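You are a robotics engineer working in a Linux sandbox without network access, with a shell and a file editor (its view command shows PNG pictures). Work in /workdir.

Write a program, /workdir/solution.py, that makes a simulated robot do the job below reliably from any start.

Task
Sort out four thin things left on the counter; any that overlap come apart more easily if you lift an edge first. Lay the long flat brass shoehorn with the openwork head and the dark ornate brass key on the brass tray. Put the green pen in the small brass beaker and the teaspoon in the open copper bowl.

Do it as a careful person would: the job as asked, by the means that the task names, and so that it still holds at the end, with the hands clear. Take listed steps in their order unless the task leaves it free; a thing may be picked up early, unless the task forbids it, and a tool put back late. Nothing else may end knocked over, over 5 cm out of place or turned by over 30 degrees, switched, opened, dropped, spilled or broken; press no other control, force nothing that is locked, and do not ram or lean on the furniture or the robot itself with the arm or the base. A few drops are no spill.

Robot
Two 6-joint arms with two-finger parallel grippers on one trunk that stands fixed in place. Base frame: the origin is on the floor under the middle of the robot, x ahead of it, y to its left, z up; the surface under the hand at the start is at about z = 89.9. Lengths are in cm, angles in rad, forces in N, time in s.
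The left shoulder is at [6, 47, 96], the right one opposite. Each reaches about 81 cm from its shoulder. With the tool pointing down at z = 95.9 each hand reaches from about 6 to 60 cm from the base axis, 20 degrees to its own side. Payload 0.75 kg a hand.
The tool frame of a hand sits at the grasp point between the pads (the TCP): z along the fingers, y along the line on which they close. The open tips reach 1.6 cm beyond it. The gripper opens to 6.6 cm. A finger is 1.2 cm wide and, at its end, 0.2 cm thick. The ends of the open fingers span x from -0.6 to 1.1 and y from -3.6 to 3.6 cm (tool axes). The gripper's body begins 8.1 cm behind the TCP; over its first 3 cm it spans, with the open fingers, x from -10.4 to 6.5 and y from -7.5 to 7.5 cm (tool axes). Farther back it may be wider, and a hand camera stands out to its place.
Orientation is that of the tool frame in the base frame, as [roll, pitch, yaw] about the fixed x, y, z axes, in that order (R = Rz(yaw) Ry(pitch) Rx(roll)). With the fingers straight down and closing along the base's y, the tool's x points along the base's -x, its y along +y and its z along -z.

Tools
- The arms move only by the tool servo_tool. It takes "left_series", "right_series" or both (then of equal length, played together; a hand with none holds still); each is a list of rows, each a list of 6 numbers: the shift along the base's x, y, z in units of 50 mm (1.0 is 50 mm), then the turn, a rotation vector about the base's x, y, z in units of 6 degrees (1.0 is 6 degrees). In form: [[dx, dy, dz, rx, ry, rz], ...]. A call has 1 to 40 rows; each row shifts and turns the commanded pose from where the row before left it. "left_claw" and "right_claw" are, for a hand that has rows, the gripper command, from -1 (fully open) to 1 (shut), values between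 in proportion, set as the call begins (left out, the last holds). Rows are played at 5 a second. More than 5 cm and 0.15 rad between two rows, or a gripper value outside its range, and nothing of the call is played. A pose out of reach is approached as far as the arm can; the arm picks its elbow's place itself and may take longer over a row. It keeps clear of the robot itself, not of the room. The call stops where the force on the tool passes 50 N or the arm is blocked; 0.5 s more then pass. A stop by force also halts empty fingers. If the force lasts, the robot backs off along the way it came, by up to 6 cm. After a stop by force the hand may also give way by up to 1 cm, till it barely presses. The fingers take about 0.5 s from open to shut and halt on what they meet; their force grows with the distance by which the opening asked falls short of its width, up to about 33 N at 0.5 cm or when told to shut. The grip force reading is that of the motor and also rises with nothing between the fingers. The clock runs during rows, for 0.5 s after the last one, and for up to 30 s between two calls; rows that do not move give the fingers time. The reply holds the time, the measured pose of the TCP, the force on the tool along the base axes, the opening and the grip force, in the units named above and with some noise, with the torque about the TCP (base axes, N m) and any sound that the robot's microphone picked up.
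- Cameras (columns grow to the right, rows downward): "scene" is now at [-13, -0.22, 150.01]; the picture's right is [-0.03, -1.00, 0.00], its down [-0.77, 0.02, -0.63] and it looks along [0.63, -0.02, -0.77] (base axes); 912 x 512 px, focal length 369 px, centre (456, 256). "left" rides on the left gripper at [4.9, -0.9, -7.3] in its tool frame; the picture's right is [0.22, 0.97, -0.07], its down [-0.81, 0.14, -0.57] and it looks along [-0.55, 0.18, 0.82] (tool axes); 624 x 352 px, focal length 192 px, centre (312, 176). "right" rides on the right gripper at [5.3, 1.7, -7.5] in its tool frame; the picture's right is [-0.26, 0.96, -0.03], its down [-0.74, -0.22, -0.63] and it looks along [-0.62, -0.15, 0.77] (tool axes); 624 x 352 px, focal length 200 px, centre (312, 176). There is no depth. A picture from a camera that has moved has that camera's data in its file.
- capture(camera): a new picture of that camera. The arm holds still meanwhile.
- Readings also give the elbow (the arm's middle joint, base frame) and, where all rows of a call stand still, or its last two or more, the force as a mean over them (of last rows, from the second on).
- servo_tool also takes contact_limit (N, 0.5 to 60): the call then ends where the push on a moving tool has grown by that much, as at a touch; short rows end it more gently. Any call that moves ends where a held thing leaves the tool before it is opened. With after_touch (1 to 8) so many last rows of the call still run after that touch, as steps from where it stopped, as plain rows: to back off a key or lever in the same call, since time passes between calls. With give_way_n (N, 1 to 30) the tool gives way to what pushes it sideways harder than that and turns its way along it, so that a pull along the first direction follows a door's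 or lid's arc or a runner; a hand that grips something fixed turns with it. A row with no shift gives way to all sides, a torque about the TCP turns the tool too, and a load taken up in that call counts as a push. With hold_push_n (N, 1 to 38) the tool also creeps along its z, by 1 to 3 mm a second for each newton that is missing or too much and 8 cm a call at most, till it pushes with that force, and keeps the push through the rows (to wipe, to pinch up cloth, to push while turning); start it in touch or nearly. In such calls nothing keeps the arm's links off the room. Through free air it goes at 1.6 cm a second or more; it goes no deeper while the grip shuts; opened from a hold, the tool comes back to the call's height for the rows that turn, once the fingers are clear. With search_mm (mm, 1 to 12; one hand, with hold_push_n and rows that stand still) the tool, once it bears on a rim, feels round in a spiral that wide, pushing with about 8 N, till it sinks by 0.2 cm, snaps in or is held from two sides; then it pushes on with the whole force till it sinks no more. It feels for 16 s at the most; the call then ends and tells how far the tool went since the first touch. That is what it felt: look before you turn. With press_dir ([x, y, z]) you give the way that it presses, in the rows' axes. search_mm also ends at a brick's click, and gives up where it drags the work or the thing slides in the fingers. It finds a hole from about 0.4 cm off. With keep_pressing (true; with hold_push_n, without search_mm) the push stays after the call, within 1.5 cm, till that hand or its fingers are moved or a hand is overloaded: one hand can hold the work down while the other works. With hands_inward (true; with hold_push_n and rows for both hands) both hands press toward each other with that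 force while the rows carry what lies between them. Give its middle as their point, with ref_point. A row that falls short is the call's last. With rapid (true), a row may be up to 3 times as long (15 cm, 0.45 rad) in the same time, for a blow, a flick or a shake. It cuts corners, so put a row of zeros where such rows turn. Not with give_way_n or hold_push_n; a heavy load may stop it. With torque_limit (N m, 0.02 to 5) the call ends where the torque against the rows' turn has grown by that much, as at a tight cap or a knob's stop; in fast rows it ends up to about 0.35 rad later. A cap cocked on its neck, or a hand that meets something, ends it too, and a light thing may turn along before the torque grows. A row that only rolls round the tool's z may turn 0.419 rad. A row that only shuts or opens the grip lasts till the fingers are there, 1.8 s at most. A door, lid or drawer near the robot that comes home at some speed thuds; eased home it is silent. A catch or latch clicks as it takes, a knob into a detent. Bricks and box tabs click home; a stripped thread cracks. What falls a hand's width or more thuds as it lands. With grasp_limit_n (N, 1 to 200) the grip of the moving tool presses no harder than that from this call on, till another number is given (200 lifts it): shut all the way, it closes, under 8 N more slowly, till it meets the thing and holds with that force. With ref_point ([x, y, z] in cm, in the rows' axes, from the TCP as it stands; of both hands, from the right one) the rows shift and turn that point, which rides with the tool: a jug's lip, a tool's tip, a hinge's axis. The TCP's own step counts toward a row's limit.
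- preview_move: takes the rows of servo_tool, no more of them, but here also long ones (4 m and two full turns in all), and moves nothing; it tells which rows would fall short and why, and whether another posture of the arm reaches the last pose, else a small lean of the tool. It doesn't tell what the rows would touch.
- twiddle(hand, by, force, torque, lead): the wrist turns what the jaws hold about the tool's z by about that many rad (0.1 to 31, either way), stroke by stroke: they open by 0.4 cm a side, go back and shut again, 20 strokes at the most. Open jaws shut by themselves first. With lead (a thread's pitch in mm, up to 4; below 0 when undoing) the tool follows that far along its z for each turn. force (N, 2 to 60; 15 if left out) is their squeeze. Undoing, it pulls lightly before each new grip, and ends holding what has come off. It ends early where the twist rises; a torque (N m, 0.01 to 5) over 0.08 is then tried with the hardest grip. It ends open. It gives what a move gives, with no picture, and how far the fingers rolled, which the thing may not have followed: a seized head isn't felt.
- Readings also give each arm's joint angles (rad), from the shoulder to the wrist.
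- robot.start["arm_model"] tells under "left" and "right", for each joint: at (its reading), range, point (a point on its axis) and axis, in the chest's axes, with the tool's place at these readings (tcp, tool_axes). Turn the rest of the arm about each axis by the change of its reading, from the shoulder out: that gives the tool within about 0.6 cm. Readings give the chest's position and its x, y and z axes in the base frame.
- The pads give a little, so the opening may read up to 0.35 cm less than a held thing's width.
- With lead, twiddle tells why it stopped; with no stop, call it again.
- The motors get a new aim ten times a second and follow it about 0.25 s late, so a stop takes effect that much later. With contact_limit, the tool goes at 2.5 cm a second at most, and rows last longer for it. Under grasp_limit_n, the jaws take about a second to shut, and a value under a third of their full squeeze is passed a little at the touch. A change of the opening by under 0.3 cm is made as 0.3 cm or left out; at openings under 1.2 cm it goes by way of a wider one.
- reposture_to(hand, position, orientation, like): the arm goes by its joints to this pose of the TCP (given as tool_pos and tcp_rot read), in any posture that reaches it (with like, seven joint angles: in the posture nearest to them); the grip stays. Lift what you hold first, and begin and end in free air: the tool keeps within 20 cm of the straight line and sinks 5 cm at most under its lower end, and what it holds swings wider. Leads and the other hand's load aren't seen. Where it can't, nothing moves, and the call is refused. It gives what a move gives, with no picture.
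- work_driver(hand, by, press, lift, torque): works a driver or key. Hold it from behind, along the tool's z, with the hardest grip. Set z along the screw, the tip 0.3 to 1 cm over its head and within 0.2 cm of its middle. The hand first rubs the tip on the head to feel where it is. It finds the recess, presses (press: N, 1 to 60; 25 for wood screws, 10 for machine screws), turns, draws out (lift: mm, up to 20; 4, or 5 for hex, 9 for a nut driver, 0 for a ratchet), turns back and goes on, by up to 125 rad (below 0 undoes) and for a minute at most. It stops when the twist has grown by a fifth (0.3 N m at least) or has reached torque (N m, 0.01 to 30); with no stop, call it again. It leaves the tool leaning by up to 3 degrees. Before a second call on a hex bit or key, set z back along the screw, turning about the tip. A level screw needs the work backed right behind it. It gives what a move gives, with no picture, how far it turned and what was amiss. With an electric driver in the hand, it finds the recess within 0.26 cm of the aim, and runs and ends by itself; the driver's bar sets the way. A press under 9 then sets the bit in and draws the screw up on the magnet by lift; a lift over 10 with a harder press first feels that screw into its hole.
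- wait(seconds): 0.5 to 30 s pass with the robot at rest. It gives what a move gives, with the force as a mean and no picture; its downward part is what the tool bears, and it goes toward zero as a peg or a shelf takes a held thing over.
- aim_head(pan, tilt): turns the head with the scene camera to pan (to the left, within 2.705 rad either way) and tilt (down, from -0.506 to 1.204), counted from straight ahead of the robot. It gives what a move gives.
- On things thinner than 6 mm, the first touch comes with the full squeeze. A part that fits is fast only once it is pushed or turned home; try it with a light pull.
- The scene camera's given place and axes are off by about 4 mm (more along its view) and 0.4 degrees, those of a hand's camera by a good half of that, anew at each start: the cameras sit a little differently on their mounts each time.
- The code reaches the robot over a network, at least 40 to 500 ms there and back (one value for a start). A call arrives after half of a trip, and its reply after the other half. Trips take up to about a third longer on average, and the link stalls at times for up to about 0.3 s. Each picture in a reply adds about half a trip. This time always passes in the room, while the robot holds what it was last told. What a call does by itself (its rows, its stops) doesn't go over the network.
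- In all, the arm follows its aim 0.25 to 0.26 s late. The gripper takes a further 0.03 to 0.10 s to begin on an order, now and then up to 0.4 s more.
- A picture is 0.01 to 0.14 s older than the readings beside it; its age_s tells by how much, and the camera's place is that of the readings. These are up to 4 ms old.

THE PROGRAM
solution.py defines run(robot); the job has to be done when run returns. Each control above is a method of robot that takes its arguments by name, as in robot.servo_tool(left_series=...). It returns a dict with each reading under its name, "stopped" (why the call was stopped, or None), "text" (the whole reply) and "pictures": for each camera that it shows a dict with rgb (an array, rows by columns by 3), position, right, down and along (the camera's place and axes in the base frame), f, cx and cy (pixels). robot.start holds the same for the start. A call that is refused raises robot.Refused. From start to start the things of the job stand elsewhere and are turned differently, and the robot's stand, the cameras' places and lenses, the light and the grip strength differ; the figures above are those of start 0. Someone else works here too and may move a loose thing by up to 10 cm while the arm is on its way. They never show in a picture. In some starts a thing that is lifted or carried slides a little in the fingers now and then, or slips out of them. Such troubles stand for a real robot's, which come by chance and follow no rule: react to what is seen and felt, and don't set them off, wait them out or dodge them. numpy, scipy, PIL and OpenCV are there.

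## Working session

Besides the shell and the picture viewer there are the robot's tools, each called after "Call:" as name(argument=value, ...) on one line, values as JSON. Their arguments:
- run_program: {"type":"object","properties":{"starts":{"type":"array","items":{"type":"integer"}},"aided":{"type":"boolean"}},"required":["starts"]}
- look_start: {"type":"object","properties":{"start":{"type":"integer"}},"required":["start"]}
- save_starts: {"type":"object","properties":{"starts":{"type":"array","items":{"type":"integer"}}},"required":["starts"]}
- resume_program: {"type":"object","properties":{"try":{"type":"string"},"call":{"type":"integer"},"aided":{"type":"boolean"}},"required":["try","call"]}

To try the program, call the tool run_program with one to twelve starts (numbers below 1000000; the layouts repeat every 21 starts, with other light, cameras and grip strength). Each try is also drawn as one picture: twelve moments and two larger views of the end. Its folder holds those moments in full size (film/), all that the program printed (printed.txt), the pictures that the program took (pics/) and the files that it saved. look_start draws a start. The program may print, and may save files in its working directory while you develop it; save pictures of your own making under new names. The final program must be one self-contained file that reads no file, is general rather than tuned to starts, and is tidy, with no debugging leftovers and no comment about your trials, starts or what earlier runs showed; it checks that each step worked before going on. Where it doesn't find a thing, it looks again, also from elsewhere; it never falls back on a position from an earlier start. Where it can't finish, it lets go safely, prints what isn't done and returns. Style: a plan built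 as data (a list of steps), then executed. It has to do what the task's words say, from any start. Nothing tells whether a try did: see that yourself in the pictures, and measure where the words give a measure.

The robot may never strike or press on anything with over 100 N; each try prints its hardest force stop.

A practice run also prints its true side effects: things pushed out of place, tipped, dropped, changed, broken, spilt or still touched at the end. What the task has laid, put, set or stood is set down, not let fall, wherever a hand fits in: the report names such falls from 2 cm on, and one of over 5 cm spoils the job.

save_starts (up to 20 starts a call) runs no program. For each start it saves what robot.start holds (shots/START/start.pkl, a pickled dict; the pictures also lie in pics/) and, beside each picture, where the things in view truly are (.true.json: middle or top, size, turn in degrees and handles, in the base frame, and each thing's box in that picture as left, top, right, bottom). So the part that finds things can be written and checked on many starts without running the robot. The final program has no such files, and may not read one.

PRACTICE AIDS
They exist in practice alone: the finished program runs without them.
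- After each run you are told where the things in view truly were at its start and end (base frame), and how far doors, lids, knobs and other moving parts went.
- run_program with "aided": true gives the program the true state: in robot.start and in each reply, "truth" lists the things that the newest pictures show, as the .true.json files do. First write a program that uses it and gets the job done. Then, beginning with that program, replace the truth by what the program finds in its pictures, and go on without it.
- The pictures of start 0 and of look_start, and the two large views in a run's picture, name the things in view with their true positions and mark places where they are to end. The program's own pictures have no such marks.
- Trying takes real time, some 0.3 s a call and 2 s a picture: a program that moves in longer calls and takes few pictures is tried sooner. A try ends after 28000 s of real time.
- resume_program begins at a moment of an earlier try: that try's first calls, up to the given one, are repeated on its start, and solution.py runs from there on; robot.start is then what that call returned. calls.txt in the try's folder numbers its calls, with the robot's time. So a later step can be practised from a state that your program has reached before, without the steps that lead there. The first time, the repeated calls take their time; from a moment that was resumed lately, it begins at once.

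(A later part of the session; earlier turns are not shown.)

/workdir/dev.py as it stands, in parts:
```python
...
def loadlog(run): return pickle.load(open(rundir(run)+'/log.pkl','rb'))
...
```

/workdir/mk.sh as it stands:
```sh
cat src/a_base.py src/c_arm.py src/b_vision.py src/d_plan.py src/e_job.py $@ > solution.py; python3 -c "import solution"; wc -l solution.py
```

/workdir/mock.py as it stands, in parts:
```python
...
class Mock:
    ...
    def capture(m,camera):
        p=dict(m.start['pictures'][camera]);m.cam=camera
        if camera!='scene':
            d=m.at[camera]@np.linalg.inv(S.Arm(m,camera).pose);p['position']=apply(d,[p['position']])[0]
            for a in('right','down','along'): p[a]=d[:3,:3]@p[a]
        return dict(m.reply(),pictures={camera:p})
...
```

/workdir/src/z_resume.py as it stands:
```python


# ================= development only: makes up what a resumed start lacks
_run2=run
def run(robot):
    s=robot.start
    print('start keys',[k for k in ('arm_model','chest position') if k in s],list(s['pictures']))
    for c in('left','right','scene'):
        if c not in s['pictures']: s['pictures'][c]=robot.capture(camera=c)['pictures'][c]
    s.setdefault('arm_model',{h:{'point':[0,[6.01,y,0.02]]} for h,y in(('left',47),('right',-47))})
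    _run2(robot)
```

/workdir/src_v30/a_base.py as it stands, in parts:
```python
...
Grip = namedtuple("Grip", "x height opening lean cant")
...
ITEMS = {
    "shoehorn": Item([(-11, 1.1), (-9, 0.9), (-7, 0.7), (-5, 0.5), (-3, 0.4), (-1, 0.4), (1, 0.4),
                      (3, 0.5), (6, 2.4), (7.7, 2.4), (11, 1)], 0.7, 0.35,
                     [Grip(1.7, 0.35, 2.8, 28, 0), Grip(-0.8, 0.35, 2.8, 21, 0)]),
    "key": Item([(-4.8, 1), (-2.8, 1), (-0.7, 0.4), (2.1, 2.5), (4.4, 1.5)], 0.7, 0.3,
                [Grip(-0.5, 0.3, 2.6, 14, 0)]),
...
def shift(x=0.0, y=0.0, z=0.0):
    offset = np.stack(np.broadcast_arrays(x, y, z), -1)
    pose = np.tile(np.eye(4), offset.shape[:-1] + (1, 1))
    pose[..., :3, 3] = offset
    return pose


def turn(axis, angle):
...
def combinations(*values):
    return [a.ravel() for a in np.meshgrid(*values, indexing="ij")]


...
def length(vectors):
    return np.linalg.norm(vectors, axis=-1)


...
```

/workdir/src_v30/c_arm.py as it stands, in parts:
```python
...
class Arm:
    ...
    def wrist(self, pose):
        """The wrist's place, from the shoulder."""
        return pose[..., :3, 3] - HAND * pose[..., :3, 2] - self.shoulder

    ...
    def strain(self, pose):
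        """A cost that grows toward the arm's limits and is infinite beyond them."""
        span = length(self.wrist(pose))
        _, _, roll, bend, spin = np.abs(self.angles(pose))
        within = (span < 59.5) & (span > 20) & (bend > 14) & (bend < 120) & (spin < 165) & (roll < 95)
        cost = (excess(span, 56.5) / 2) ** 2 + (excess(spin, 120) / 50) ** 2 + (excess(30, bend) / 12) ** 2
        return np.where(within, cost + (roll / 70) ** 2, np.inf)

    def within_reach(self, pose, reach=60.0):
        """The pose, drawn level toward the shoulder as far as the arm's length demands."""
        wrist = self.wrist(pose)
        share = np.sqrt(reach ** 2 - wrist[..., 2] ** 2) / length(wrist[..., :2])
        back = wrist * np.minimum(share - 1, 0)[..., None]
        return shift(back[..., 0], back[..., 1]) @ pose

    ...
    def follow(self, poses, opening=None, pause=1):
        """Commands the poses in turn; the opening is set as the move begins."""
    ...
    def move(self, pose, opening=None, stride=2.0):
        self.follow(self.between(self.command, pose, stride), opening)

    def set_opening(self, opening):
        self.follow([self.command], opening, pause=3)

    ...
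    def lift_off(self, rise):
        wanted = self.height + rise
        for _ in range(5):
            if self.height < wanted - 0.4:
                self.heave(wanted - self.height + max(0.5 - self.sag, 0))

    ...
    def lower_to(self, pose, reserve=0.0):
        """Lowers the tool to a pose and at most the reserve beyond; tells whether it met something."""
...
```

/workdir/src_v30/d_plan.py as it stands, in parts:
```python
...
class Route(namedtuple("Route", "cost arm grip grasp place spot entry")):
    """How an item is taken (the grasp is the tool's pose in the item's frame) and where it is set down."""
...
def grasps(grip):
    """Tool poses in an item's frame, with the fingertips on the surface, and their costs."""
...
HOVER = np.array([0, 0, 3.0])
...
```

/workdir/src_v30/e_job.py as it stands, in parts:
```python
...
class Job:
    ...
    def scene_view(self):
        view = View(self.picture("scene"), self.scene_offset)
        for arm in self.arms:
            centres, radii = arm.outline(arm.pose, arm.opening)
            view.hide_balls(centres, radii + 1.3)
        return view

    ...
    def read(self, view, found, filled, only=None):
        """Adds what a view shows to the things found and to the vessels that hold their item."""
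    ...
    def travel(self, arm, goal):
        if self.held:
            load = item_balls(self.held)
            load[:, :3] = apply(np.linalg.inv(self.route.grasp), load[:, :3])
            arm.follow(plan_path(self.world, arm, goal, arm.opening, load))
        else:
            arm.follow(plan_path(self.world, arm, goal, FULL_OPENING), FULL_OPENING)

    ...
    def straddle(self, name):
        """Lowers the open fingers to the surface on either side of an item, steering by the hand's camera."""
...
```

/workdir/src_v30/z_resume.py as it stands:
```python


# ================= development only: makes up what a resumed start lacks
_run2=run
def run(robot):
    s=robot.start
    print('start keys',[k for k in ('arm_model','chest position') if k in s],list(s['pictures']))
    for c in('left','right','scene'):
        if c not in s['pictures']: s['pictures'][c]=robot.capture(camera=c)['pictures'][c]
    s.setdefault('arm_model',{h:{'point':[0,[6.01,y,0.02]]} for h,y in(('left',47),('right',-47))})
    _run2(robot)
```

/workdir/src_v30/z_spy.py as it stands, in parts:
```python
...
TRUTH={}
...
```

```bash
cd /workdir && cat > src/z_key.py <<'E'


# ================= development only: tries grips on the key
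VARIANTS=[(0.1,2.6,0.7,0,0),(0.1,2.6,0.7,180,0),(-0.5,2.6,0.7,180,0),(-0.5,2.6,0.7,0,0),(2.1,6.6,5.0,0,0),(2.1,6.6,5.0,180,0),(0.4,2.6,0.7,0,0),(0.4,2.6,0.7,180,0)]
def _run(robot):
    job=Job(robot);job.world.level=90.27;job.level_is_felt=True
    job.read(job.scene_view(),{},set())
    arm=job.arms[1]
    def T():
        robot.capture(camera='scene');t=TRUTH['key'];return f"{t['centre']} {t['yaw']} t{t['tilt']} w{arm.opening}"
    for x,op,wd,flip,lean in VARIANTS:
        out=f"x {x} flip {flip} lean {lean}: "
        robot.capture(camera='right');t=TRUTH['key']
        job.world.poses['key']=shift(*t['centre'][:2],job.world.level)@turn('z',t['yaw']+90)
        grip=Grip(x,0.3,op,14,0);ITEMS['key']=ITEMS['key']._replace(width=wd)
        f,l,c=combinations([0,180],np.arange(-42,43,7),np.arange(-35,36,7))
        g=grasps(grip)[0][(f==flip)&(l==lean)&(c==0)][0]
        job.route=Route(0,arm,grip,g,'counter',job.world.poses['key'],HOVER)
        out+=f"s{np.sign(g[0,0]):+.0f} "
        if not np.isfinite(arm.strain(job.world.poses['key']@g)): print(out,'unreachable');continue
        try:
            job.travel(arm,arm.within_reach(job.world.poses['key']@g@shift(z=-10),59))
            job.straddle('key');low=job.world.poses['key']@g
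            arm.set_opening(0);robot.capture(camera='right');out+=T()
            arm.lift_off(3);robot.capture(camera='right');out+=' | '+T()
            arm.move(shift(0,0,3)@arm.command);arm.move(shift(-6,0,0)@arm.command,stride=3);arm.move(shift(6,0,0)@arm.command,stride=3)
            robot.capture(camera='right');out+=' | '+T()
            arm.lower_to(low);out+=' OK'
        except Setback as e: out+=' !!! '+str(e)[:60]
        print(out)
        arm.set_opening(min(wd+1.5,6.6));arm.lift_off(8)
E
sh mk.sh src/z_spy.py src/z_key.py src/z_resume.py
```

```text
1253 solution.py
```

Call:
resume_program(try="031_start220", call=60, aided=true)

```text
start 220: the program ran to its end; ended at 453 s after 251 calls; force stops 0; side effects: brass big key was let fall 2 cm into its place; picture: runs/035_start220/film.png
truly, at the start (base frame, cm): brass big key middle [38.2, -15.1, 90.4], turned -91.0 degrees; tarnished brass tray middle [56.8, -17.5, 90.9], turned -91.0 degrees; teaspoon middle [45.2, -1.7, 90.8], turned -91.0 degrees; copper weighing bowl middle [57.3, 3.4, 92.6], turned 59.0 degrees; brass shoehorn middle [38.9, -2.8, 90.4], turned -11.0 degrees; pen middle [33.7, 25.6, 90.6], turned -140.0 degrees; brass beaker middle [57.3, 25.2, 93.9], turned 54.0 degrees
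truly, at the end (base frame, cm): brass big key middle [40.0, -13.3, 90.4], turned -168.0 degrees; tarnished brass tray middle [56.8, -17.5, 90.9], turned -91.0 degrees; teaspoon middle [45.2, -1.7, 90.8], turned -91.0 degrees; copper weighing bowl middle [57.3, 3.4, 92.6], turned 59.0 degrees; brass shoehorn middle [56.2, -18.0, 91.2], turned -27.0 degrees; pen middle [33.7, 25.6, 90.6], turned -140.0 degrees; brass beaker middle [57.3, 25.2, 93.9], turned 54.0 degrees; guarantee card middle [58.5, -35.0, 90.3], turned -1.0 degrees; red polishing bar middle [71.3, 4.7, 91.5], turned -59.0 degrees; steel stove kettle middle [77.0, -12.4, 96.2], turned 179.0 degrees; steel stove kettle lid middle [78.7, -12.4, 103.7], turned 179.0 degrees; counter kettle bail middle [79.0, -12.4, 108.0], turned to 0.0 degrees (shut 0.0, open 70.0); coin middle [52.6, 71.1, 90.2], turned -91.0 degrees; coin middle [56.6, 71.6, 90.2], turned 89.0 degrees; card reader enter key middle [55.6, 75.9, 92.6], slid to -0.0 (shut 0.0, open 0.2)
truly, parts that move: top right unit drawer slides from 0 (shut) to 475 (open) mm: 0 at the start, 0 to 0 on the way, 0 at the end; counter kettle bail turns from 0 (shut) to 70 (open) degrees: 0 at the start, 0 to 0 on the way, 0 at the end; right stock cupboard door turns from 0 (shut) to 108 (open) degrees: 0 at the start, 0 to 0 on the way, 0 at the end; left hot plate heat dial turns from 210 (shut) to 0 (open) degrees: 210 at the start, 210 to 210 on the way, 210 at the end; card reader enter key slides from 0 (shut) to 2 (open) mm: -0 at the start, -0 to -0 on the way, -0 at the end
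start keys ['arm_model', 'chest position'] ['scene']
x 0.1 flip 0 lean 0: s-1 [38.3, -14.6, 90.4] -96.0 t89 w0.88 | [38.7, -14.7, 93.6] -96.0 t92 w0.88 | [38.5, -14.7, 98.2] -96.0 t93 w0.88 OK
x 0.1 flip 180 lean 0: s+1 [39.0, -15.0, 90.4] -101.0 t89 w0.9 !!! stopped in row 5 (right hand): the held thing left the tool;
x -0.5 flip 180 lean 0: s+1 [39.5, -15.4, 90.4] -127.0 t89 w0.95 | [39.3, -15.3, 92.8] -129.0 t63 w0.9 !!! stopped in row 3 (right hand): the held thing left the tool;
x -0.5 flip 0 lean 0: s-1 [39.1, -13.7, 90.4] -139.0 t89 w0.93 !!! stopped in row 4 (right hand): the held thing left the tool;
x 2.1 flip 0 lean 0: s-1 [37.4, -14.2, 90.4] -154.0 t89 w0.0 | [37.4, -14.2, 90.4] -154.0 t89 w0.0 | [37.4, -14.2, 90.4] -154.0 t89 w0.0 OK
x 2.1 flip 180 lean 0: s+1 [40.2, -13.0, 90.4] -163.0 t89 w5.0 !!! stopped in row 5 (right hand): the held thing left the tool;
x 0.4 flip 0 lean 0: s-1 [40.7, -12.9, 90.4] -160.0 t89 w0.0 | [40.7, -12.9, 90.4] -160.0 t89 w0.0 | [40.7, -12.9, 90.4] -160.0 t89 w0.0 OK
x 0.4 flip 180 lean 0: s+1 [39.9, -14.2, 90.4] -163.0 t89 w0.9 !!! stopped in row 5 (right hand): the held thing left the tool;
```

```bash
cd /workdir && python - <<'E'
import re
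s=open('src/z_key.py').read()
s=re.sub(r"VARIANTS=.*","VARIANTS=[(0.1,2.6,0.7,0,0),(-0.15,2.6,0.7,0,0),(0.1,2.6,0.7,180,0),(0.1,2.6,0.7,0,14),(0.1,2.6,0.7,0,-14)]*3",s)
open('src/z_key.py','w').write(s)
E
sh mk.sh src/z_spy.py src/z_key.py src/z_resume.py
python - <<'E'
from dev import *
L=loadlog('35.220');ims=[];c=9
for name,k,r in L:
    if name=='note':
        if k=='<straddle': c=0
        continue
    if name=='capture' and 'right' in r['pictures']:
        if c==0:
            im=cv2.imdecode(r['pictures']['right']['rgb'],1)[...,::-1]; ims.append(cv2.resize((255*(im[80:240,200:380]/255)**.6).astype(np.uint8),None,fx=2,fy=2,interpolation=cv2.INTER_CUBIC))
        c+=1
cv2.imwrite('tmp/z.png',np.vstack([np.hstack(ims[i:i+4]) for i in (0,4)]))
E
```

```text
1253 solution.py
```

Call:
resume_program(try="031_start220", call=60, aided=true)

```text
start 220: the program ran to its end; ended at 808 s after 543 calls; force stops 0; side effects: none; picture: runs/036_start220/film.png
truly, at the start (base frame, cm): brass big key middle [38.2, -15.1, 90.4], turned -91.0 degrees; tarnished brass tray middle [56.8, -17.5, 90.9], turned -91.0 degrees; teaspoon middle [45.2, -1.7, 90.8], turned -91.0 degrees; copper weighing bowl middle [57.3, 3.4, 92.6], turned 59.0 degrees; brass shoehorn middle [38.9, -2.8, 90.4], turned -11.0 degrees; pen middle [33.7, 25.6, 90.6], turned -140.0 degrees; brass beaker middle [57.3, 25.2, 93.9], turned 54.0 degrees
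truly, at the end (base frame, cm): brass big key middle [39.8, -14.9, 90.4], turned 177.0 degrees; tarnished brass tray middle [56.8, -17.5, 90.9], turned -91.0 degrees; teaspoon middle [45.2, -1.7, 90.8], turned -91.0 degrees; copper weighing bowl middle [57.3, 3.4, 92.6], turned 59.0 degrees; brass shoehorn middle [56.2, -18.0, 91.2], turned -27.0 degrees; pen middle [33.7, 25.6, 90.6], turned -140.0 degrees; brass beaker middle [57.3, 25.2, 93.9], turned 54.0 degrees; guarantee card middle [58.5, -35.0, 90.3], turned -1.0 degrees; steel stove kettle middle [77.0, -12.4, 96.2], turned 179.0 degrees; red polishing bar middle [71.3, 4.7, 91.5], turned -59.0 degrees; steel stove kettle lid middle [78.7, -12.4, 103.7], turned 179.0 degrees; counter kettle bail middle [79.0, -12.4, 108.0], turned to 0.0 degrees (shut 0.0, open 70.0); left hot plate heat dial middle [74.9, -33.3, 94.5], turned to 210.0 degrees (shut 210.0, open 0.0); coin middle [52.6, 71.1, 90.2], turned -91.0 degrees; tinned tea cup middle [69.4, -44.8, 93.1], turned -111.0 degrees; coin middle [56.6, 71.6, 90.2], turned 89.0 degrees
truly, parts that move: card reader enter key slides from 0 (shut) to 2 (open) mm: -0 at the start, -0 to -0 on the way, -0 at the end; top right unit drawer slides from 0 (shut) to 475 (open) mm: 0 at the start, 0 to 0 on the way, 0 at the end; counter kettle bail turns from 0 (shut) to 70 (open) degrees: 0 at the start, 0 to 0 on the way, 0 at the end; left hot plate heat dial turns from 210 (shut) to 0 (open) degrees: 210 at the start, 210 to 210 on the way, 210 at the end; right stock cupboard door turns from 0 (shut) to 108 (open) degrees: 0 at the start, 0 to 0 on the way, 0 at the end
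start keys ['arm_model', 'chest position'] ['scene']
x 0.1 flip 0 lean 0: s-1 [38.5, -14.5, 90.4] -96.0 t89 w0.88 !!! stopped in row 5 (right hand): the held thing left the tool;
x -0.15 flip 0 lean 0: s-1 [37.5, -14.4, 90.4] -95.0 t89 w0.88 | [37.6, -14.5, 93.4] -95.0 t91 w0.88 | [37.6, -14.5, 97.9] -94.0 t92 w0.88 OK
x 0.1 flip 180 lean 0: s+1 [37.8, -14.9, 90.4] -101.0 t89 w0.88 | [37.9, -14.8, 93.1] -101.0 t91 w0.88 | [37.8, -15.0, 97.5] -102.0 t92 w0.88 OK
x 0.1 flip 0 lean 14: s-1 [38.5, -14.9, 90.4] -112.0 t89 w0.88 | [38.3, -15.1, 93.2] -112.0 t90 w0.88 | [38.3, -14.9, 98.1] -112.0 t91 w0.88 OK
x 0.1 flip 0 lean -14: s-1  !!! the fingers did not get round it
x 0.1 flip 0 lean 0: s-1 [39.0, -14.9, 90.4] -118.0 t89 w0.88 | [39.1, -14.7, 93.1] -118.0 t90 w0.88 | [39.0, -14.6, 97.9] -118.0 t89 w0.88 OK
x -0.15 flip 0 lean 0: s-1 [39.2, -14.7, 90.4] -121.0 t89 w0.88 | [39.1, -14.6, 93.5] -121.0 t90 w0.88 | [39.1, -14.6, 98.2] -121.0 t90 w0.88 OK
x 0.1 flip 180 lean 0: s+1 [39.9, -14.9, 90.4] -130.0 t89 w0.88 | [39.8, -14.9, 93.3] -130.0 t89 w0.88 | [39.6, -15.0, 98.1] -130.0 t89 w0.88 OK
x 0.1 flip 0 lean 14: s-1 [40.3, -15.3, 90.4] -135.0 t89 w0.88 | [40.5, -15.3, 93.0] -135.0 t90 w0.88 | [40.7, -15.3, 97.9] -135.0 t90 w0.88 OK
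x 0.1 flip 0 lean -14: s-1 [40.7, -15.1, 90.4] -139.0 t89 w0.8 !!! stopped in row 5 (right hand): the held thing left the tool;
x 0.1 flip 0 lean 0: s-1 [40.4, -15.0, 90.4] -154.0 t89 w0.88 !!! stopped in row 5 (right hand): the held thing left the tool;
x -0.15 flip 0 lean 0: s-1 [40.3, -14.0, 90.4] -155.0 t89 w0.88 | [40.6, -13.7, 93.5] -156.0 t88 w0.88 | [40.6, -13.7, 98.2] -156.0 t87 w0.88 OK
x 0.1 flip 180 lean 0: s+1 [40.4, -14.7, 90.4] -166.0 t89 w0.88 | [40.7, -14.6, 93.1] -166.0 t87 w0.88 | [40.6, -14.6, 98.0] -167.0 t86 w0.88 OK
x 0.1 flip 0 lean 14: s-1 [40.8, -15.3, 90.4] -175.0 t89 w0.0 | [40.8, -15.3, 90.4] -175.0 t89 w0.0 | [40.8, -15.3, 90.4] -175.0 t89 w0.0 OK
x 0.1 flip 0 lean -14: s-1 [39.8, -15.5, 90.4] -177.0 t89 w0.82 !!! stopped in row 4 (right hand): the held thing left the tool;
```

View /workdir/tmp/z.png

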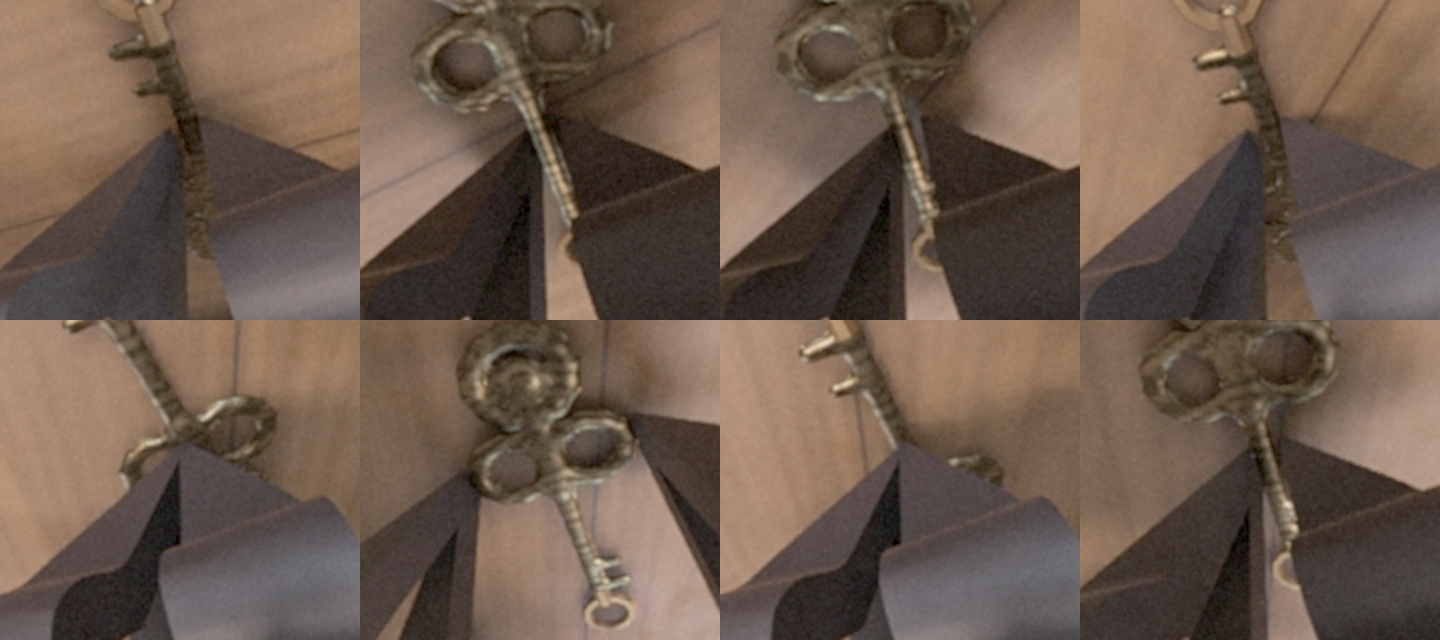

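```bash
cd /workdir && cat > src/z_rep.py <<'E'


def _run(robot):
    job=Job(robot);arm=job.arms[1]
    def show(tag):
        r=arm.reading;h='right'
        print(tag,r['time'],r['stopped'],*[f"{r[h+'_'+k]}" for k in('tool_pos','tcp_rot','wrist_force','joint angles','gripper_width')],'cmd',arm.command[:3,3].round(2))
        w=arm.wrist(arm.command);s=length(w);d=w/s*(66-s)
        print('    ',robot.preview_move(right_series=[[*(d/5).tolist(),0,0,0]])['text'][:120])
    show('start')
    pose=arm.within_reach(shift(z=1)@arm.pose,58)
    like=list(arm.reading['right_joint angles']);like[3]=0.8
    arm.reading=robot.reposture_to(hand='right',position=pose[:3,3].tolist(),orientation=Rotation.from_matrix(pose[:3,:3]).as_euler('xyz').tolist(),like=like)
    arm.command=pose;show('rep');print(arm.reading['text'][-400:])
    arm.move(shift(-3,-3,0)@arm.command);show('back')
    arm.move(shift(3,3,0)@arm.command);show('fwd')
def run(robot): _run(robot)
E
sh mk.sh src/z_rep.py src/z_resume.py
```

```text
1190 solution.py
```

Call:
resume_program(try="030_start228", call=158)

```text
start 228: the program crashed; ended at 325 s after 7 calls; force stops 3, the hardest at 50 N; side effects: teaspoon is still touched; picture: runs/037_start228/film.png
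truly, at the start (base frame, cm): brass big key middle [46.3, -26.2, 91.2], turned -84.0 degrees; tarnished brass tray middle [65.1, -26.2, 91.7], turned -84.0 degrees; teaspoon middle [51.5, -12.1, 91.7], turned -84.0 degrees; copper weighing bowl middle [61.7, -3.4, 93.5], turned 150.0 degrees; brass shoehorn middle [45.4, -14.0, 91.2], turned -4.0 degrees; pen middle [38.1, 6.6, 91.5], turned 30.0 degrees; brass beaker middle [51.2, 11.0, 94.7], turned -93.0 degrees; coin middle [49.4, 61.1, 91.1], turned -84.0 degrees; gift card middle [30.0, 72.5, 91.0], turned -4.0 degrees; card reader enter key middle [51.8, 66.2, 93.4], slid to -0.0 (shut 0.0, open 0.2); coin middle [53.3, 62.1, 91.1], turned -84.0 degrees; card reader cancel key middle [50.9, 69.4, 93.4], slid to -0.0 (shut 0.0, open 0.2); card reader five key middle [54.5, 68.7, 94.0], slid to -0.0 (shut 0.0, open 0.2); card reader middle [58.5, 69.7, 93.6], turned -76.0 degrees
truly, at the end (base frame, cm): brass big key middle [63.1, -31.1, 91.5], turned -156.0 degrees; tarnished brass tray middle [65.1, -26.2, 91.7], turned -84.0 degrees; teaspoon middle [55.2, -7.5, 101.6], turned -117.0 degrees; copper weighing bowl middle [61.7, -3.4, 93.5], turned 150.0 degrees; brass shoehorn middle [65.8, -27.3, 92.1], turned -146.0 degrees; pen middle [51.2, 8.8, 98.0], turned 86.0 degrees; brass beaker middle [51.2, 10.9, 94.7], turned -93.0 degrees; red polishing bar middle [78.3, -2.3, 92.4], turned -41.0 degrees; steel stove kettle middle [84.4, -18.5, 97.1], turned -174.0 degrees; steel stove kettle lid middle [86.2, -18.3, 104.5], turned -174.0 degrees; counter kettle bail middle [86.4, -18.3, 108.8], turned to 0.0 degrees (shut 0.0, open 70.0); loose brass pestle middle [88.9, -7.0, 97.9], turned -73.0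 degrees; coin middle [49.4, 61.1, 91.1], turned -84.0 degrees; beeswax bar middle [78.4, 16.0, 92.4], turned -69.0 degrees; gift card middle [30.0, 72.5, 91.0], turned -4.0 degrees; card reader enter key middle [51.8, 66.2, 93.4], slid to -0.0 (shut 0.0, open 0.2)
truly, parts that move: card reader enter key slides from 0 (shut) to 2 (open) mm: -0 at the start, -0 to -0 on the way, -0 at the end; card reader cancel key slides from 0 (shut) to 2 (open) mm: -0 at the start, -0 to -0 on the way, -0 at the end; card reader five key slides from 0 (shut) to 2 (open) mm: -0 at the start, -0 to -0 on the way, -0 at the end; counter kettle bail turns from 0 (shut) to 70 (open) degrees: 0 at the start, 0 to 0 on the way, 0 at the end
start keys ['arm_model', 'chest position'] []
start 319.6 stopped in row 16 (right hand): the force on the tool passed its limit at 50 N (the readings are from after the stop); the commanded pose is now the measured one [56.52, -6.81, 105.21] [-2.967, 0.515, -1.92] [20.8, 16.0, 11.8] [0.634, 0.956, 0.0, 0.131, 0.124, 1.527, -0.515] 0.45 cmd [ 56.52  -6.81 105.21]
     right hand would fall short: row 1 (row 1: the arm is stretched; short by 5.4 cm and 0.0 rad; no clear posture reaches t
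rep 322.9 stopped (right hand): the force on the tool passed its limit at 50 N (the readings are from after the stop); the commanded pose is now the measured one [55.63, -7.5, 103.94] [-3.011, 0.449, -1.934] [2.8, 1.2, 4.0] [0.634, 0.962, 0.0, 0.14, 0.124, 1.59, -0.515] 0.45 cmd [ 53.79  -8.81 106.21]
     right hand would fall short: row 1 (row 1: the arm is stretched; short by 8.0 cm and 0.0 rad; no clear posture reaches t
.634, 0.962, 0.0, 0.14, 0.124, 1.59, -0.515]
right_elbow: [28.62, -30.39, 108.31]
chest position: [-0.0, -0.01, 95.98]
chest axes: [[1.0, 0.0, 0.0], [0.0, 1.0, 0.0], [0.0, 0.0, 1.0]]
head pan, tilt: [0.0, 0.798]
stops so far: 2, the hardest at 50 N
stopped (right hand): the force on the tool passed its limit at 50 N (the readings are from after the stop); the commanded pose is now the measured one
Traceback (most recent call last):
  File "solution.py", line 1190, in run
    _run2(robot)
    ~~~~~^^^^^^^
  File "solution.py", line 1179, in run
    def run(robot): _run(robot)
                    ~~~~^^^^^^^
  File "solution.py", line 1177, in _run
    arm.move(shift(-3,-3,0)@arm.command);show('back')
    ~~~~~~~~^^^^^^^^^^^^^^^^^^^^^^^^^^^^
  File "solution.py", line 230, in move
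    self.follow(self.between(self.command, pose, stride), opening)
    ~~~~~~~~~~~^^^^^^^^^^^^^^^^^^^^^^^^^^^^^^^^^^^^^^^^^^^^^^^^^^^
  File "solution.py", line 224, in follow
    raise Setback(self.reading["stopped"])
<run_path>.Setback: stopped in row 2 (right hand): the force on the tool passed its limit at 50 N (the readings are from after the stop); the commanded pose is now the measured one
```

```bash
cd /workdir && cat > src/z_rep.py <<'E'


def _run(robot):
    job=Job(robot);arm=job.arms[1]
    def show(tag):
        r=arm.reading;h='right'
        print(tag,r['time'],(r['stopped'] or '')[:20],*[f"{r[h+'_'+k]}" for k in('tool_pos','wrist_force')],'q',r['right_joint angles'][3],'cmd',arm.command[:3,3].round(2),length(arm.wrist(arm.command)).round(2))
    def go(tag,poses):
        try: arm.follow(poses)
        except Setback as e: tag+=' !'+str(e)[:30]
        show(tag)
    show('start');home=arm.pose
    out=shift(*(arm.wrist(home)*[.2,.2,0]))@home
    def P(z,s): return arm.within_reach(shift(z=np.asarray(z,float))@out,np.asarray(s,float))
    for rise,n,end in((5,6,59.5),(3,6,59),(3,3,58.5),(2,4,58.5),(1,4,58.5)):
        print('--',rise,n,end)
        go('up',P(np.linspace(0,rise,4)[1:],[60.8]*3))
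        go('down',P(np.linspace(rise,0,n+1)[1:],np.linspace(60.8,end,n+1)[1:]))
        go('in',P([0,0],[58.5,58]))
        go('flip',P([0,0,-3,-4,-1,2,5,5,5,2,0],[59,60,60.5,60.8,60.8,60.6,60.5,60.5,60.5,60.5,60.5]))
def run(robot): _run(robot)
E
sh mk.sh src/z_rep.py src/z_resume.py
```

```text
1194 solution.py
```

Call:
resume_program(try="030_start228", call=158)

```text
start 228: the program ran to its end; ended at 358 s after 23 calls; force stops 4, the hardest at 50 N; side effects: teaspoon is still touched; picture: runs/038_start228/film.png
truly, at the start (base frame, cm): brass big key middle [46.3, -26.2, 91.2], turned -84.0 degrees; tarnished brass tray middle [65.1, -26.2, 91.7], turned -84.0 degrees; teaspoon middle [51.5, -12.1, 91.7], turned -84.0 degrees; copper weighing bowl middle [61.7, -3.4, 93.5], turned 150.0 degrees; brass shoehorn middle [45.4, -14.0, 91.2], turned -4.0 degrees; pen middle [38.1, 6.6, 91.5], turned 30.0 degrees; brass beaker middle [51.2, 11.0, 94.7], turned -93.0 degrees; coin middle [49.4, 61.1, 91.1], turned -84.0 degrees; gift card middle [30.0, 72.5, 91.0], turned -4.0 degrees; card reader enter key middle [51.8, 66.2, 93.4], slid to -0.0 (shut 0.0, open 0.2); coin middle [53.3, 62.1, 91.1], turned -84.0 degrees; card reader cancel key middle [50.9, 69.4, 93.4], slid to -0.0 (shut 0.0, open 0.2); card reader five key middle [54.5, 68.7, 94.0], slid to -0.0 (shut 0.0, open 0.2); card reader middle [58.5, 69.7, 93.6], turned -76.0 degrees
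truly, at the end (base frame, cm): brass big key middle [63.1, -31.1, 91.5], turned -156.0 degrees; tarnished brass tray middle [65.1, -26.2, 91.7], turned -84.0 degrees; teaspoon middle [56.1, -6.9, 107.3], turned -117.0 degrees; copper weighing bowl middle [61.7, -3.4, 93.5], turned 150.0 degrees; brass shoehorn middle [65.8, -27.3, 92.1], turned -146.0 degrees; pen middle [51.2, 8.8, 98.0], turned 86.0 degrees; brass beaker middle [51.2, 10.9, 94.7], turned -93.0 degrees; red polishing bar middle [78.3, -2.3, 92.4], turned -41.0 degrees; counter kettle bail middle [86.4, -18.3, 108.8], turned to 0.0 degrees (shut 0.0, open 70.0); steel stove kettle lid middle [86.2, -18.3, 104.5], turned -174.0 degrees; steel stove kettle middle [84.4, -18.5, 97.1], turned -174.0 degrees; loose brass pestle middle [88.9, -7.0, 97.9], turned -73.0 degrees; coin middle [49.4, 61.1, 91.1], turned -84.0 degrees; beeswax bar middle [78.4, 16.0, 92.4], turned -69.0 degrees; gift card middle [30.0, 72.5, 91.0], turned -4.0 degrees; card reader enter key middle [51.8, 66.2, 93.4], slid to -0.0 (shut 0.0, open 0.2)
truly, parts that move: card reader enter key slides from 0 (shut) to 2 (open) mm: -0 at the start, -0 to -0 on the way, -0 at the end; card reader cancel key slides from 0 (shut) to 2 (open) mm: -0 at the start, -0 to -0 on the way, -0 at the end; card reader five key slides from 0 (shut) to 2 (open) mm: -0 at the start, -0 to -0 on the way, -0 at the end; counter kettle bail turns from 0 (shut) to 70 (open) degrees: 0 at the start, 0 to 0 on the way, 0 at the end
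start keys ['arm_model', 'chest position'] []
start 319.6 stopped in row 16 (r [56.52, -6.81, 105.21] [20.8, 16.0, 11.8] q 0.131 cmd [ 56.52  -6.81 105.21] 60.56
-- 5 6 59.5
up !a pose was out of reach 321.9  [56.46, -6.87, 105.47] [-3.2, -2.9, -8.9] q 0.155 cmd [ 56.46  -6.87 105.47] 60.55
down !stopped in row 5 (right hand): 323.7 stopped in row 5 (ri [54.84, -8.04, 106.97] [25.4, 17.5, 16.9] q 0.127 cmd [ 54.84  -8.04 106.97] 60.53
in !stopped in row 2 (right hand): 325.7 stopped in row 2 (ri [54.48, -8.31, 103.49] [11.3, 7.1, 7.9] q 0.141 cmd [ 54.48  -8.31 103.49] 60.55
flip !stopped in row 2 (right hand): 326.9 stopped in row 2 (ri [54.41, -8.42, 102.64] [17.4, 12.5, 13.1] q 0.136 cmd [ 54.41  -8.42 102.64] 60.58
-- 3 6 59
up !a pose was out of reach 328.4  [56.54, -6.83, 104.2] [-4.4, -3.0, -10.3] q 0.147 cmd [ 56.54  -6.83 104.2 ] 60.58
down !a pose was out of reach 329.5  [55.77, -7.34, 106.84] [-0.2, 0.1, -6.7] q 0.182 cmd [ 55.77  -7.34 106.84] 60.6
in 330.9  [54.03, -8.6, 105.37] [27.0, 20.7, 9.2] q 0.799 cmd [ 54.22  -8.5  105.21] 58.0
flip 334.2  [55.82, -7.28, 107.51] [-10.4, -7.1, -2.5] q 0.433 cmd [ 56.47  -6.85 105.21] 60.5
-- 3 3 58.5
up 335.8  [55.08, -7.75, 109.69] [-0.7, -0.3, -0.2] q 0.257 cmd [ 55.49  -7.57 108.21] 60.8
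down 337.4  [54.18, -8.49, 104.53] [2.4, 2.6, -5.7] q 0.78 cmd [ 54.67  -8.17 105.21] 58.5
in 338.8  [53.97, -8.65, 105.27] [27.7, 20.6, 9.7] q 0.812 cmd [ 54.22  -8.5  105.21] 58.0
flip 342.1  [55.7, -7.18, 108.13] [-1.7, 0.4, 4.4] q 0.41 cmd [ 56.47  -6.85 105.21] 60.5
-- 2 4 58.5
up 343.7  [55.24, -7.47, 109.5] [-13.4, -8.4, -5.0] q 0.283 cmd [ 55.92  -7.25 107.21] 60.8
down 345.6  [54.31, -8.33, 105.17] [23.1, 17.4, 6.6] q 0.757 cmd [ 54.67  -8.17 105.21] 58.5
in 347.0  [53.84, -8.66, 105.35] [23.4, 19.2, 8.2] q 0.817 cmd [ 54.22  -8.5  105.21] 58.0
flip 350.2  [55.84, -7.38, 106.71] [-15.9, -10.3, -8.2] q 0.452 cmd [ 56.47  -6.85 105.21] 60.5
-- 1 4 58.5
up 351.8  [55.78, -7.33, 108.49] [-13.9, -9.8, -5.1] q 0.293 cmd [ 56.34  -6.94 106.21] 60.8
down 353.6  [54.32, -8.48, 104.88] [15.0, 11.6, 2.8] q 0.771 cmd [ 54.67  -8.17 105.21] 58.5
in 355.1  [53.96, -8.76, 105.3] [27.7, 19.8, 10.2] q 0.813 cmd [ 54.22  -8.5  105.21] 58.0
flip 358.2  [55.94, -7.36, 107.74] [1.4, 0.7, 6.8] q 0.445 cmd [ 56.47  -6.85 105.21] 60.5
```

```bash
cd /workdir && cat > src/z_rep.py <<'E'


def _run(robot):
    job=Job(robot);arm=job.arms[1]
    def show(tag):
        r=arm.reading;h='right'
        print(tag,r['time'],(r['stopped'] or '')[:20],*[f"{r[h+'_'+k]}" for k in('tool_pos','wrist_force')],'q',r['right_joint angles'][3],'cmd',arm.command[:3,3].round(2),length(arm.wrist(arm.command)).round(2),re.findall('out of reach.*',r['text']))
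        w=arm.wrist(arm.command);s=length(w);d=w/s*(66-s)
        print('    ',re.findall('short by [\\d.]+',robot.preview_move(right_series=[[*(d/5).tolist(),0,0,0]])['text']))
    def go(tag,poses):
        try: arm.follow(poses)
        except Setback as e: tag+=' !'+str(e)[:30]
        show(tag)
    show('start')
    go('out',[shift(*(arm.wrist(arm.command)*0.025))@arm.command])
    go('in',[shift(z=-1)@shift(*(arm.wrist(arm.command)*-0.02))@arm.command])
    go('up',[arm.within_reach(shift(z=2)@arm.command,58)])
def run(robot): _run(robot)
E
sh mk.sh src/z_rep.py src/z_resume.py
```

```text
1191 solution.py
```

Call:
resume_program(try="030_start228", call=158)

```text
start 228: the program ran to its end; ended at 326 s after 10 calls; force stops 3, the hardest at 50 N; side effects: teaspoon is still touched; picture: runs/039_start228/film.png
truly, at the start (base frame, cm): brass big key middle [46.3, -26.2, 91.2], turned -84.0 degrees; tarnished brass tray middle [65.1, -26.2, 91.7], turned -84.0 degrees; teaspoon middle [51.5, -12.1, 91.7], turned -84.0 degrees; copper weighing bowl middle [61.7, -3.4, 93.5], turned 150.0 degrees; brass shoehorn middle [45.4, -14.0, 91.2], turned -4.0 degrees; pen middle [38.1, 6.6, 91.5], turned 30.0 degrees; brass beaker middle [51.2, 11.0, 94.7], turned -93.0 degrees; coin middle [49.4, 61.1, 91.1], turned -84.0 degrees; gift card middle [30.0, 72.5, 91.0], turned -4.0 degrees; card reader enter key middle [51.8, 66.2, 93.4], slid to -0.0 (shut 0.0, open 0.2); coin middle [53.3, 62.1, 91.1], turned -84.0 degrees; card reader cancel key middle [50.9, 69.4, 93.4], slid to -0.0 (shut 0.0, open 0.2); card reader five key middle [54.5, 68.7, 94.0], slid to -0.0 (shut 0.0, open 0.2); card reader middle [58.5, 69.7, 93.6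], turned -76.0 degrees
truly, at the end (base frame, cm): brass big key middle [63.1, -31.1, 91.5], turned -156.0 degrees; tarnished brass tray middle [65.1, -26.2, 91.7], turned -84.0 degrees; teaspoon middle [55.4, -7.3, 101.3], turned -117.0 degrees; copper weighing bowl middle [61.7, -3.4, 93.5], turned 150.0 degrees; brass shoehorn middle [65.8, -27.3, 92.1], turned -146.0 degrees; pen middle [51.2, 8.8, 98.0], turned 86.0 degrees; brass beaker middle [51.2, 10.9, 94.7], turned -93.0 degrees; red polishing bar middle [78.3, -2.3, 92.4], turned -41.0 degrees; steel stove kettle middle [84.4, -18.5, 97.1], turned -174.0 degrees; steel stove kettle lid middle [86.2, -18.3, 104.5], turned -174.0 degrees; counter kettle bail middle [86.4, -18.3, 108.8], turned to 0.0 degrees (shut 0.0, open 70.0); loose brass pestle middle [88.9, -7.0, 97.9], turned -73.0 degrees; beeswax bar middle [78.4, 16.0, 92.4], turned -69.0 degrees; coin middle [49.4, 61.1, 91.1], turned -84.0 degrees; gift card middle [30.0, 72.5, 91.0], turned -4.0 degrees; card reader enter key middle [51.8, 66.2, 93.4], slid to -0.0 (shut 0.0, open 0.2)
truly, parts that move: card reader enter key slides from 0 (shut) to 2 (open) mm: -0 at the start, -0 to -0 on the way, -0 at the end; card reader cancel key slides from 0 (shut) to 2 (open) mm: -0 at the start, -0 to -0 on the way, -0 at the end; card reader five key slides from 0 (shut) to 2 (open) mm: -0 at the start, -0 to -0 on the way, -0 at the end; counter kettle bail turns from 0 (shut) to 70 (open) degrees: 0 at the start, 0 to 0 on the way, 0 at the end
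start keys ['arm_model', 'chest position'] []
start 319.6 stopped in row 16 (r [56.52, -6.81, 105.21] [20.8, 16.0, 11.8] q 0.131 cmd [ 56.52  -6.81 105.21] 60.56 []
     ['short by 5.4']
out !a pose was out of reach 322.3  [56.75, -6.53, 104.76] [-5.7, -3.6, -10.4] q 0.138 cmd [ 56.75  -6.53 104.76] 60.56 ['out of reach, approached as far as the arm can: row 1 (row 1: the arm is stretched; short by 1.5 cm and 0.0 rad)']
     ['short by 5.4']
in !stopped in row 2 (right hand): 323.9 stopped in row 2 (ri [56.02, -7.17, 103.49] [15.7, 9.5, 12.0] q 0.14 cmd [ 56.02  -7.17 103.49] 60.55 []
     ['short by 5.4']
up !stopped in row 1 (right hand): 325.4 stopped in row 1 (ri [55.28, -7.78, 101.9] [23.2, 14.7, 18.3] q 0.136 cmd [ 55.28  -7.78 101.9 ] 60.57 []
     ['short by 5.4']
```

```bash
cd /workdir && cat > src/z_rep.py <<'E'


def _run(robot):
    job=Job(robot);arm=job.arms[1]
    w=arm.wrist(arm.command);u=w/length(w);t=np.array([0,0,1.])-u*u[2];t/=length(t)
    def pv(tag,rows,**k):
        try: x=robot.preview_move(right_series=[[*((a*u+b*t)/5).tolist(),0,0,0] for a,b in rows],**k)['text'][:330]
        except Exception as e: x=repr(e)[:200]
        print(tag,rows[:3],len(rows),x)
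    pv('in',[(-1,0)]*3);pv('in',[(-4.5,0)]);pv('in',[(-10,0)]);pv('in',[(-.1,0)]*20)
    pv('down',[(-2,-4)]);pv('up',[(-2,4)])
    for a in (0.02,0.04,0.06,0.1,0.2,0.4):
        pv('out',[(a,0),(-3,0)])
    for b in(-2,2):
        pv('tan',[(0,b),(-3,0)]);pv('tan',[(0.1,b),(-3,0)])
def run(robot): _run(robot)
E
sh mk.sh src/z_rep.py src/z_resume.py
```

```text
1189 solution.py
```

Call:
resume_program(try="030_start228", call=158)

```text
start 228: the program ran to its end; ended at 326 s after 19 calls; force stops 1, the hardest at 50 N; side effects: teaspoon is still touched; picture: runs/040_start228/film.png
truly, at the start (base frame, cm): brass big key middle [46.3, -26.2, 91.2], turned -84.0 degrees; tarnished brass tray middle [65.1, -26.2, 91.7], turned -84.0 degrees; teaspoon middle [51.5, -12.1, 91.7], turned -84.0 degrees; copper weighing bowl middle [61.7, -3.4, 93.5], turned 150.0 degrees; brass shoehorn middle [45.4, -14.0, 91.2], turned -4.0 degrees; pen middle [38.1, 6.6, 91.5], turned 30.0 degrees; brass beaker middle [51.2, 11.0, 94.7], turned -93.0 degrees; coin middle [49.4, 61.1, 91.1], turned -84.0 degrees; gift card middle [30.0, 72.5, 91.0], turned -4.0 degrees; card reader enter key middle [51.8, 66.2, 93.4], slid to -0.0 (shut 0.0, open 0.2); coin middle [53.3, 62.1, 91.1], turned -84.0 degrees; card reader cancel key middle [50.9, 69.4, 93.4], slid to -0.0 (shut 0.0, open 0.2); card reader five key middle [54.5, 68.7, 94.0], slid to -0.0 (shut 0.0, open 0.2); card reader middle [58.5, 69.7, 93.6], turned -76.0 degrees
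truly, at the end (base frame, cm): brass big key middle [63.1, -31.1, 91.5], turned -156.0 degrees; tarnished brass tray middle [65.1, -26.2, 91.7], turned -84.0 degrees; teaspoon middle [56.7, -6.4, 104.6], turned -117.0 degrees; copper weighing bowl middle [61.7, -3.4, 93.5], turned 150.0 degrees; brass shoehorn middle [65.8, -27.3, 92.1], turned -146.0 degrees; pen middle [51.2, 8.8, 98.0], turned 86.0 degrees; brass beaker middle [51.2, 10.9, 94.7], turned -93.0 degrees; red polishing bar middle [78.3, -2.3, 92.4], turned -41.0 degrees; steel stove kettle lid middle [86.2, -18.3, 104.5], turned -174.0 degrees; counter kettle bail middle [86.4, -18.3, 108.8], turned to 0.0 degrees (shut 0.0, open 70.0); steel stove kettle middle [84.4, -18.5, 97.1], turned -174.0 degrees; loose brass pestle middle [88.9, -7.0, 97.9], turned -73.0 degrees; beeswax bar middle [78.4, 16.0, 92.4], turned -69.0 degrees; coin middle [49.4, 61.1, 91.1], turned -84.0 degrees; gift card middle [30.0, 72.5, 91.0], turned -4.0 degrees; card reader enter key middle [51.8, 66.2, 93.4], slid to -0.0 (shut 0.0, open 0.2)
truly, parts that move: card reader enter key slides from 0 (shut) to 2 (open) mm: -0 at the start, -0 to -0 on the way, -0 at the end; card reader cancel key slides from 0 (shut) to 2 (open) mm: -0 at the start, -0 to -0 on the way, -0 at the end; card reader five key slides from 0 (shut) to 2 (open) mm: -0 at the start, -0 to -0 on the way, -0 at the end; counter kettle bail turns from 0 (shut) to 70 (open) degrees: 0 at the start, 0 to 0 on the way, 0 at the end
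start keys ['arm_model', 'chest position'] []
in [(-1, 0), (-1, 0), (-1, 0)] 3 right hand would fall short: row 1, 2, 3 (row 1: joint 3 at its end (1 is at the shoulder); short by 0.9 cm and 0.0 rad; another posture of the arm reaches the last pose)
in [(-4.5, 0)] 1 right hand would fall short: row 1 (row 1: joint 3 at its end (1 is at the shoulder); short by 4.3 cm and 0.0 rad; another posture of the arm reaches the last pose)
in [(-10, 0)] 1 right hand would fall short: row 1 (row 1: joint 3 at its end (1 is at the shoulder); short by 9.8 cm and 0.0 rad; another posture of the arm reaches the last pose)
in [(-0.1, 0), (-0.1, 0), (-0.1, 0)] 20 right hand would fall short: row 5, 9, 14 (row 5: joint 3 at its end (1 is at the shoulder); short by 0.3 cm and 0.0 rad; another posture of the arm reaches the last pose)
down [(-2, -4)] 1 right hand would fall short: row 1 (row 1: joint 3 at its end (1 is at the shoulder); short by 3.9 cm and 0.0 rad; another posture of the arm reaches the last pose)
up [(-2, 4)] 1 right hand would fall short: row 1 (row 1: joint 3 at its end (1 is at the shoulder); short by 3.9 cm and 0.0 rad; another posture of the arm reaches the last pose)
out [(0.02, 0), (-3, 0)] 2 every row is in reach
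out [(0.04, 0), (-3, 0)] 2 every row is in reach
out [(0.06, 0), (-3, 0)] 2 every row is in reach
out [(0.1, 0), (-3, 0)] 2 every row is in reach
out [(0.2, 0), (-3, 0)] 2 every row is in reach
out [(0.4, 0), (-3, 0)] 2 every row is in reach
tan [(0, -2), (-3, 0)] 2 right hand would fall short: row 2 (row 2: joint 3 at its end (1 is at the shoulder); short by 2.9 cm and 0.0 rad; another posture of the arm reaches the last pose)
tan [(0.1, -2), (-3, 0)] 2 every row is in reach
tan [(0, 2), (-3, 0)] 2 every row is in reach
tan [(0.1, 2), (-3, 0)] 2 every row is in reach
```

```bash
cd /workdir && cat > src/z_rep.py <<'E'


def _run(robot):
    job=Job(robot);arm=job.arms[1]
    def show(tag):
        r=arm.reading;h='right'
        print(tag,r['time'],(r['stopped'] or '')[:20],*[f"{r[h+'_'+k]}" for k in('tool_pos','wrist_force')],'q',r['right_joint angles'][3],'cmd',arm.command[:3,3].round(2),length(arm.wrist(arm.command)).round(2),re.findall('out of reach.*',r['text']))
        w=arm.wrist(arm.command);d=-3*w/length(w)
        x=robot.preview_move(right_series=[[*(d/5).tolist(),0,0,0]])['text'][:70];print('    ',x);return 'short' in x
    def go(tag,poses):
        try: arm.follow(poses)
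        except Setback as e: tag+=' !'+str(e)[:30]
        return show(tag)
    show('start');home=arm.pose
    out=shift(*(arm.wrist(home)*[.2,.2,0]))@home
    def P(z,s): return arm.within_reach(shift(z=np.asarray(z,float))@out,np.asarray(s,float))
    def unlock():
        u=arm.wrist(arm.command)/length(arm.wrist(arm.command))
        go('unlock',[shift(*(a*u))@arm.command for a in(0.1,-2)])
    unlock()
    for s in(60.2,60.3,60.4,60.5,60.6,60.7,60.8,60.9,61):
        go('low',P([-3,-6],[58,58]))
        if go(f'rise {s}',P([-3,0,3,5],[59.5,s,s,s])): unlock()
def run(robot): _run(robot)
E
sh mk.sh src/z_rep.py src/z_resume.py
```

```text
1197 solution.py
```

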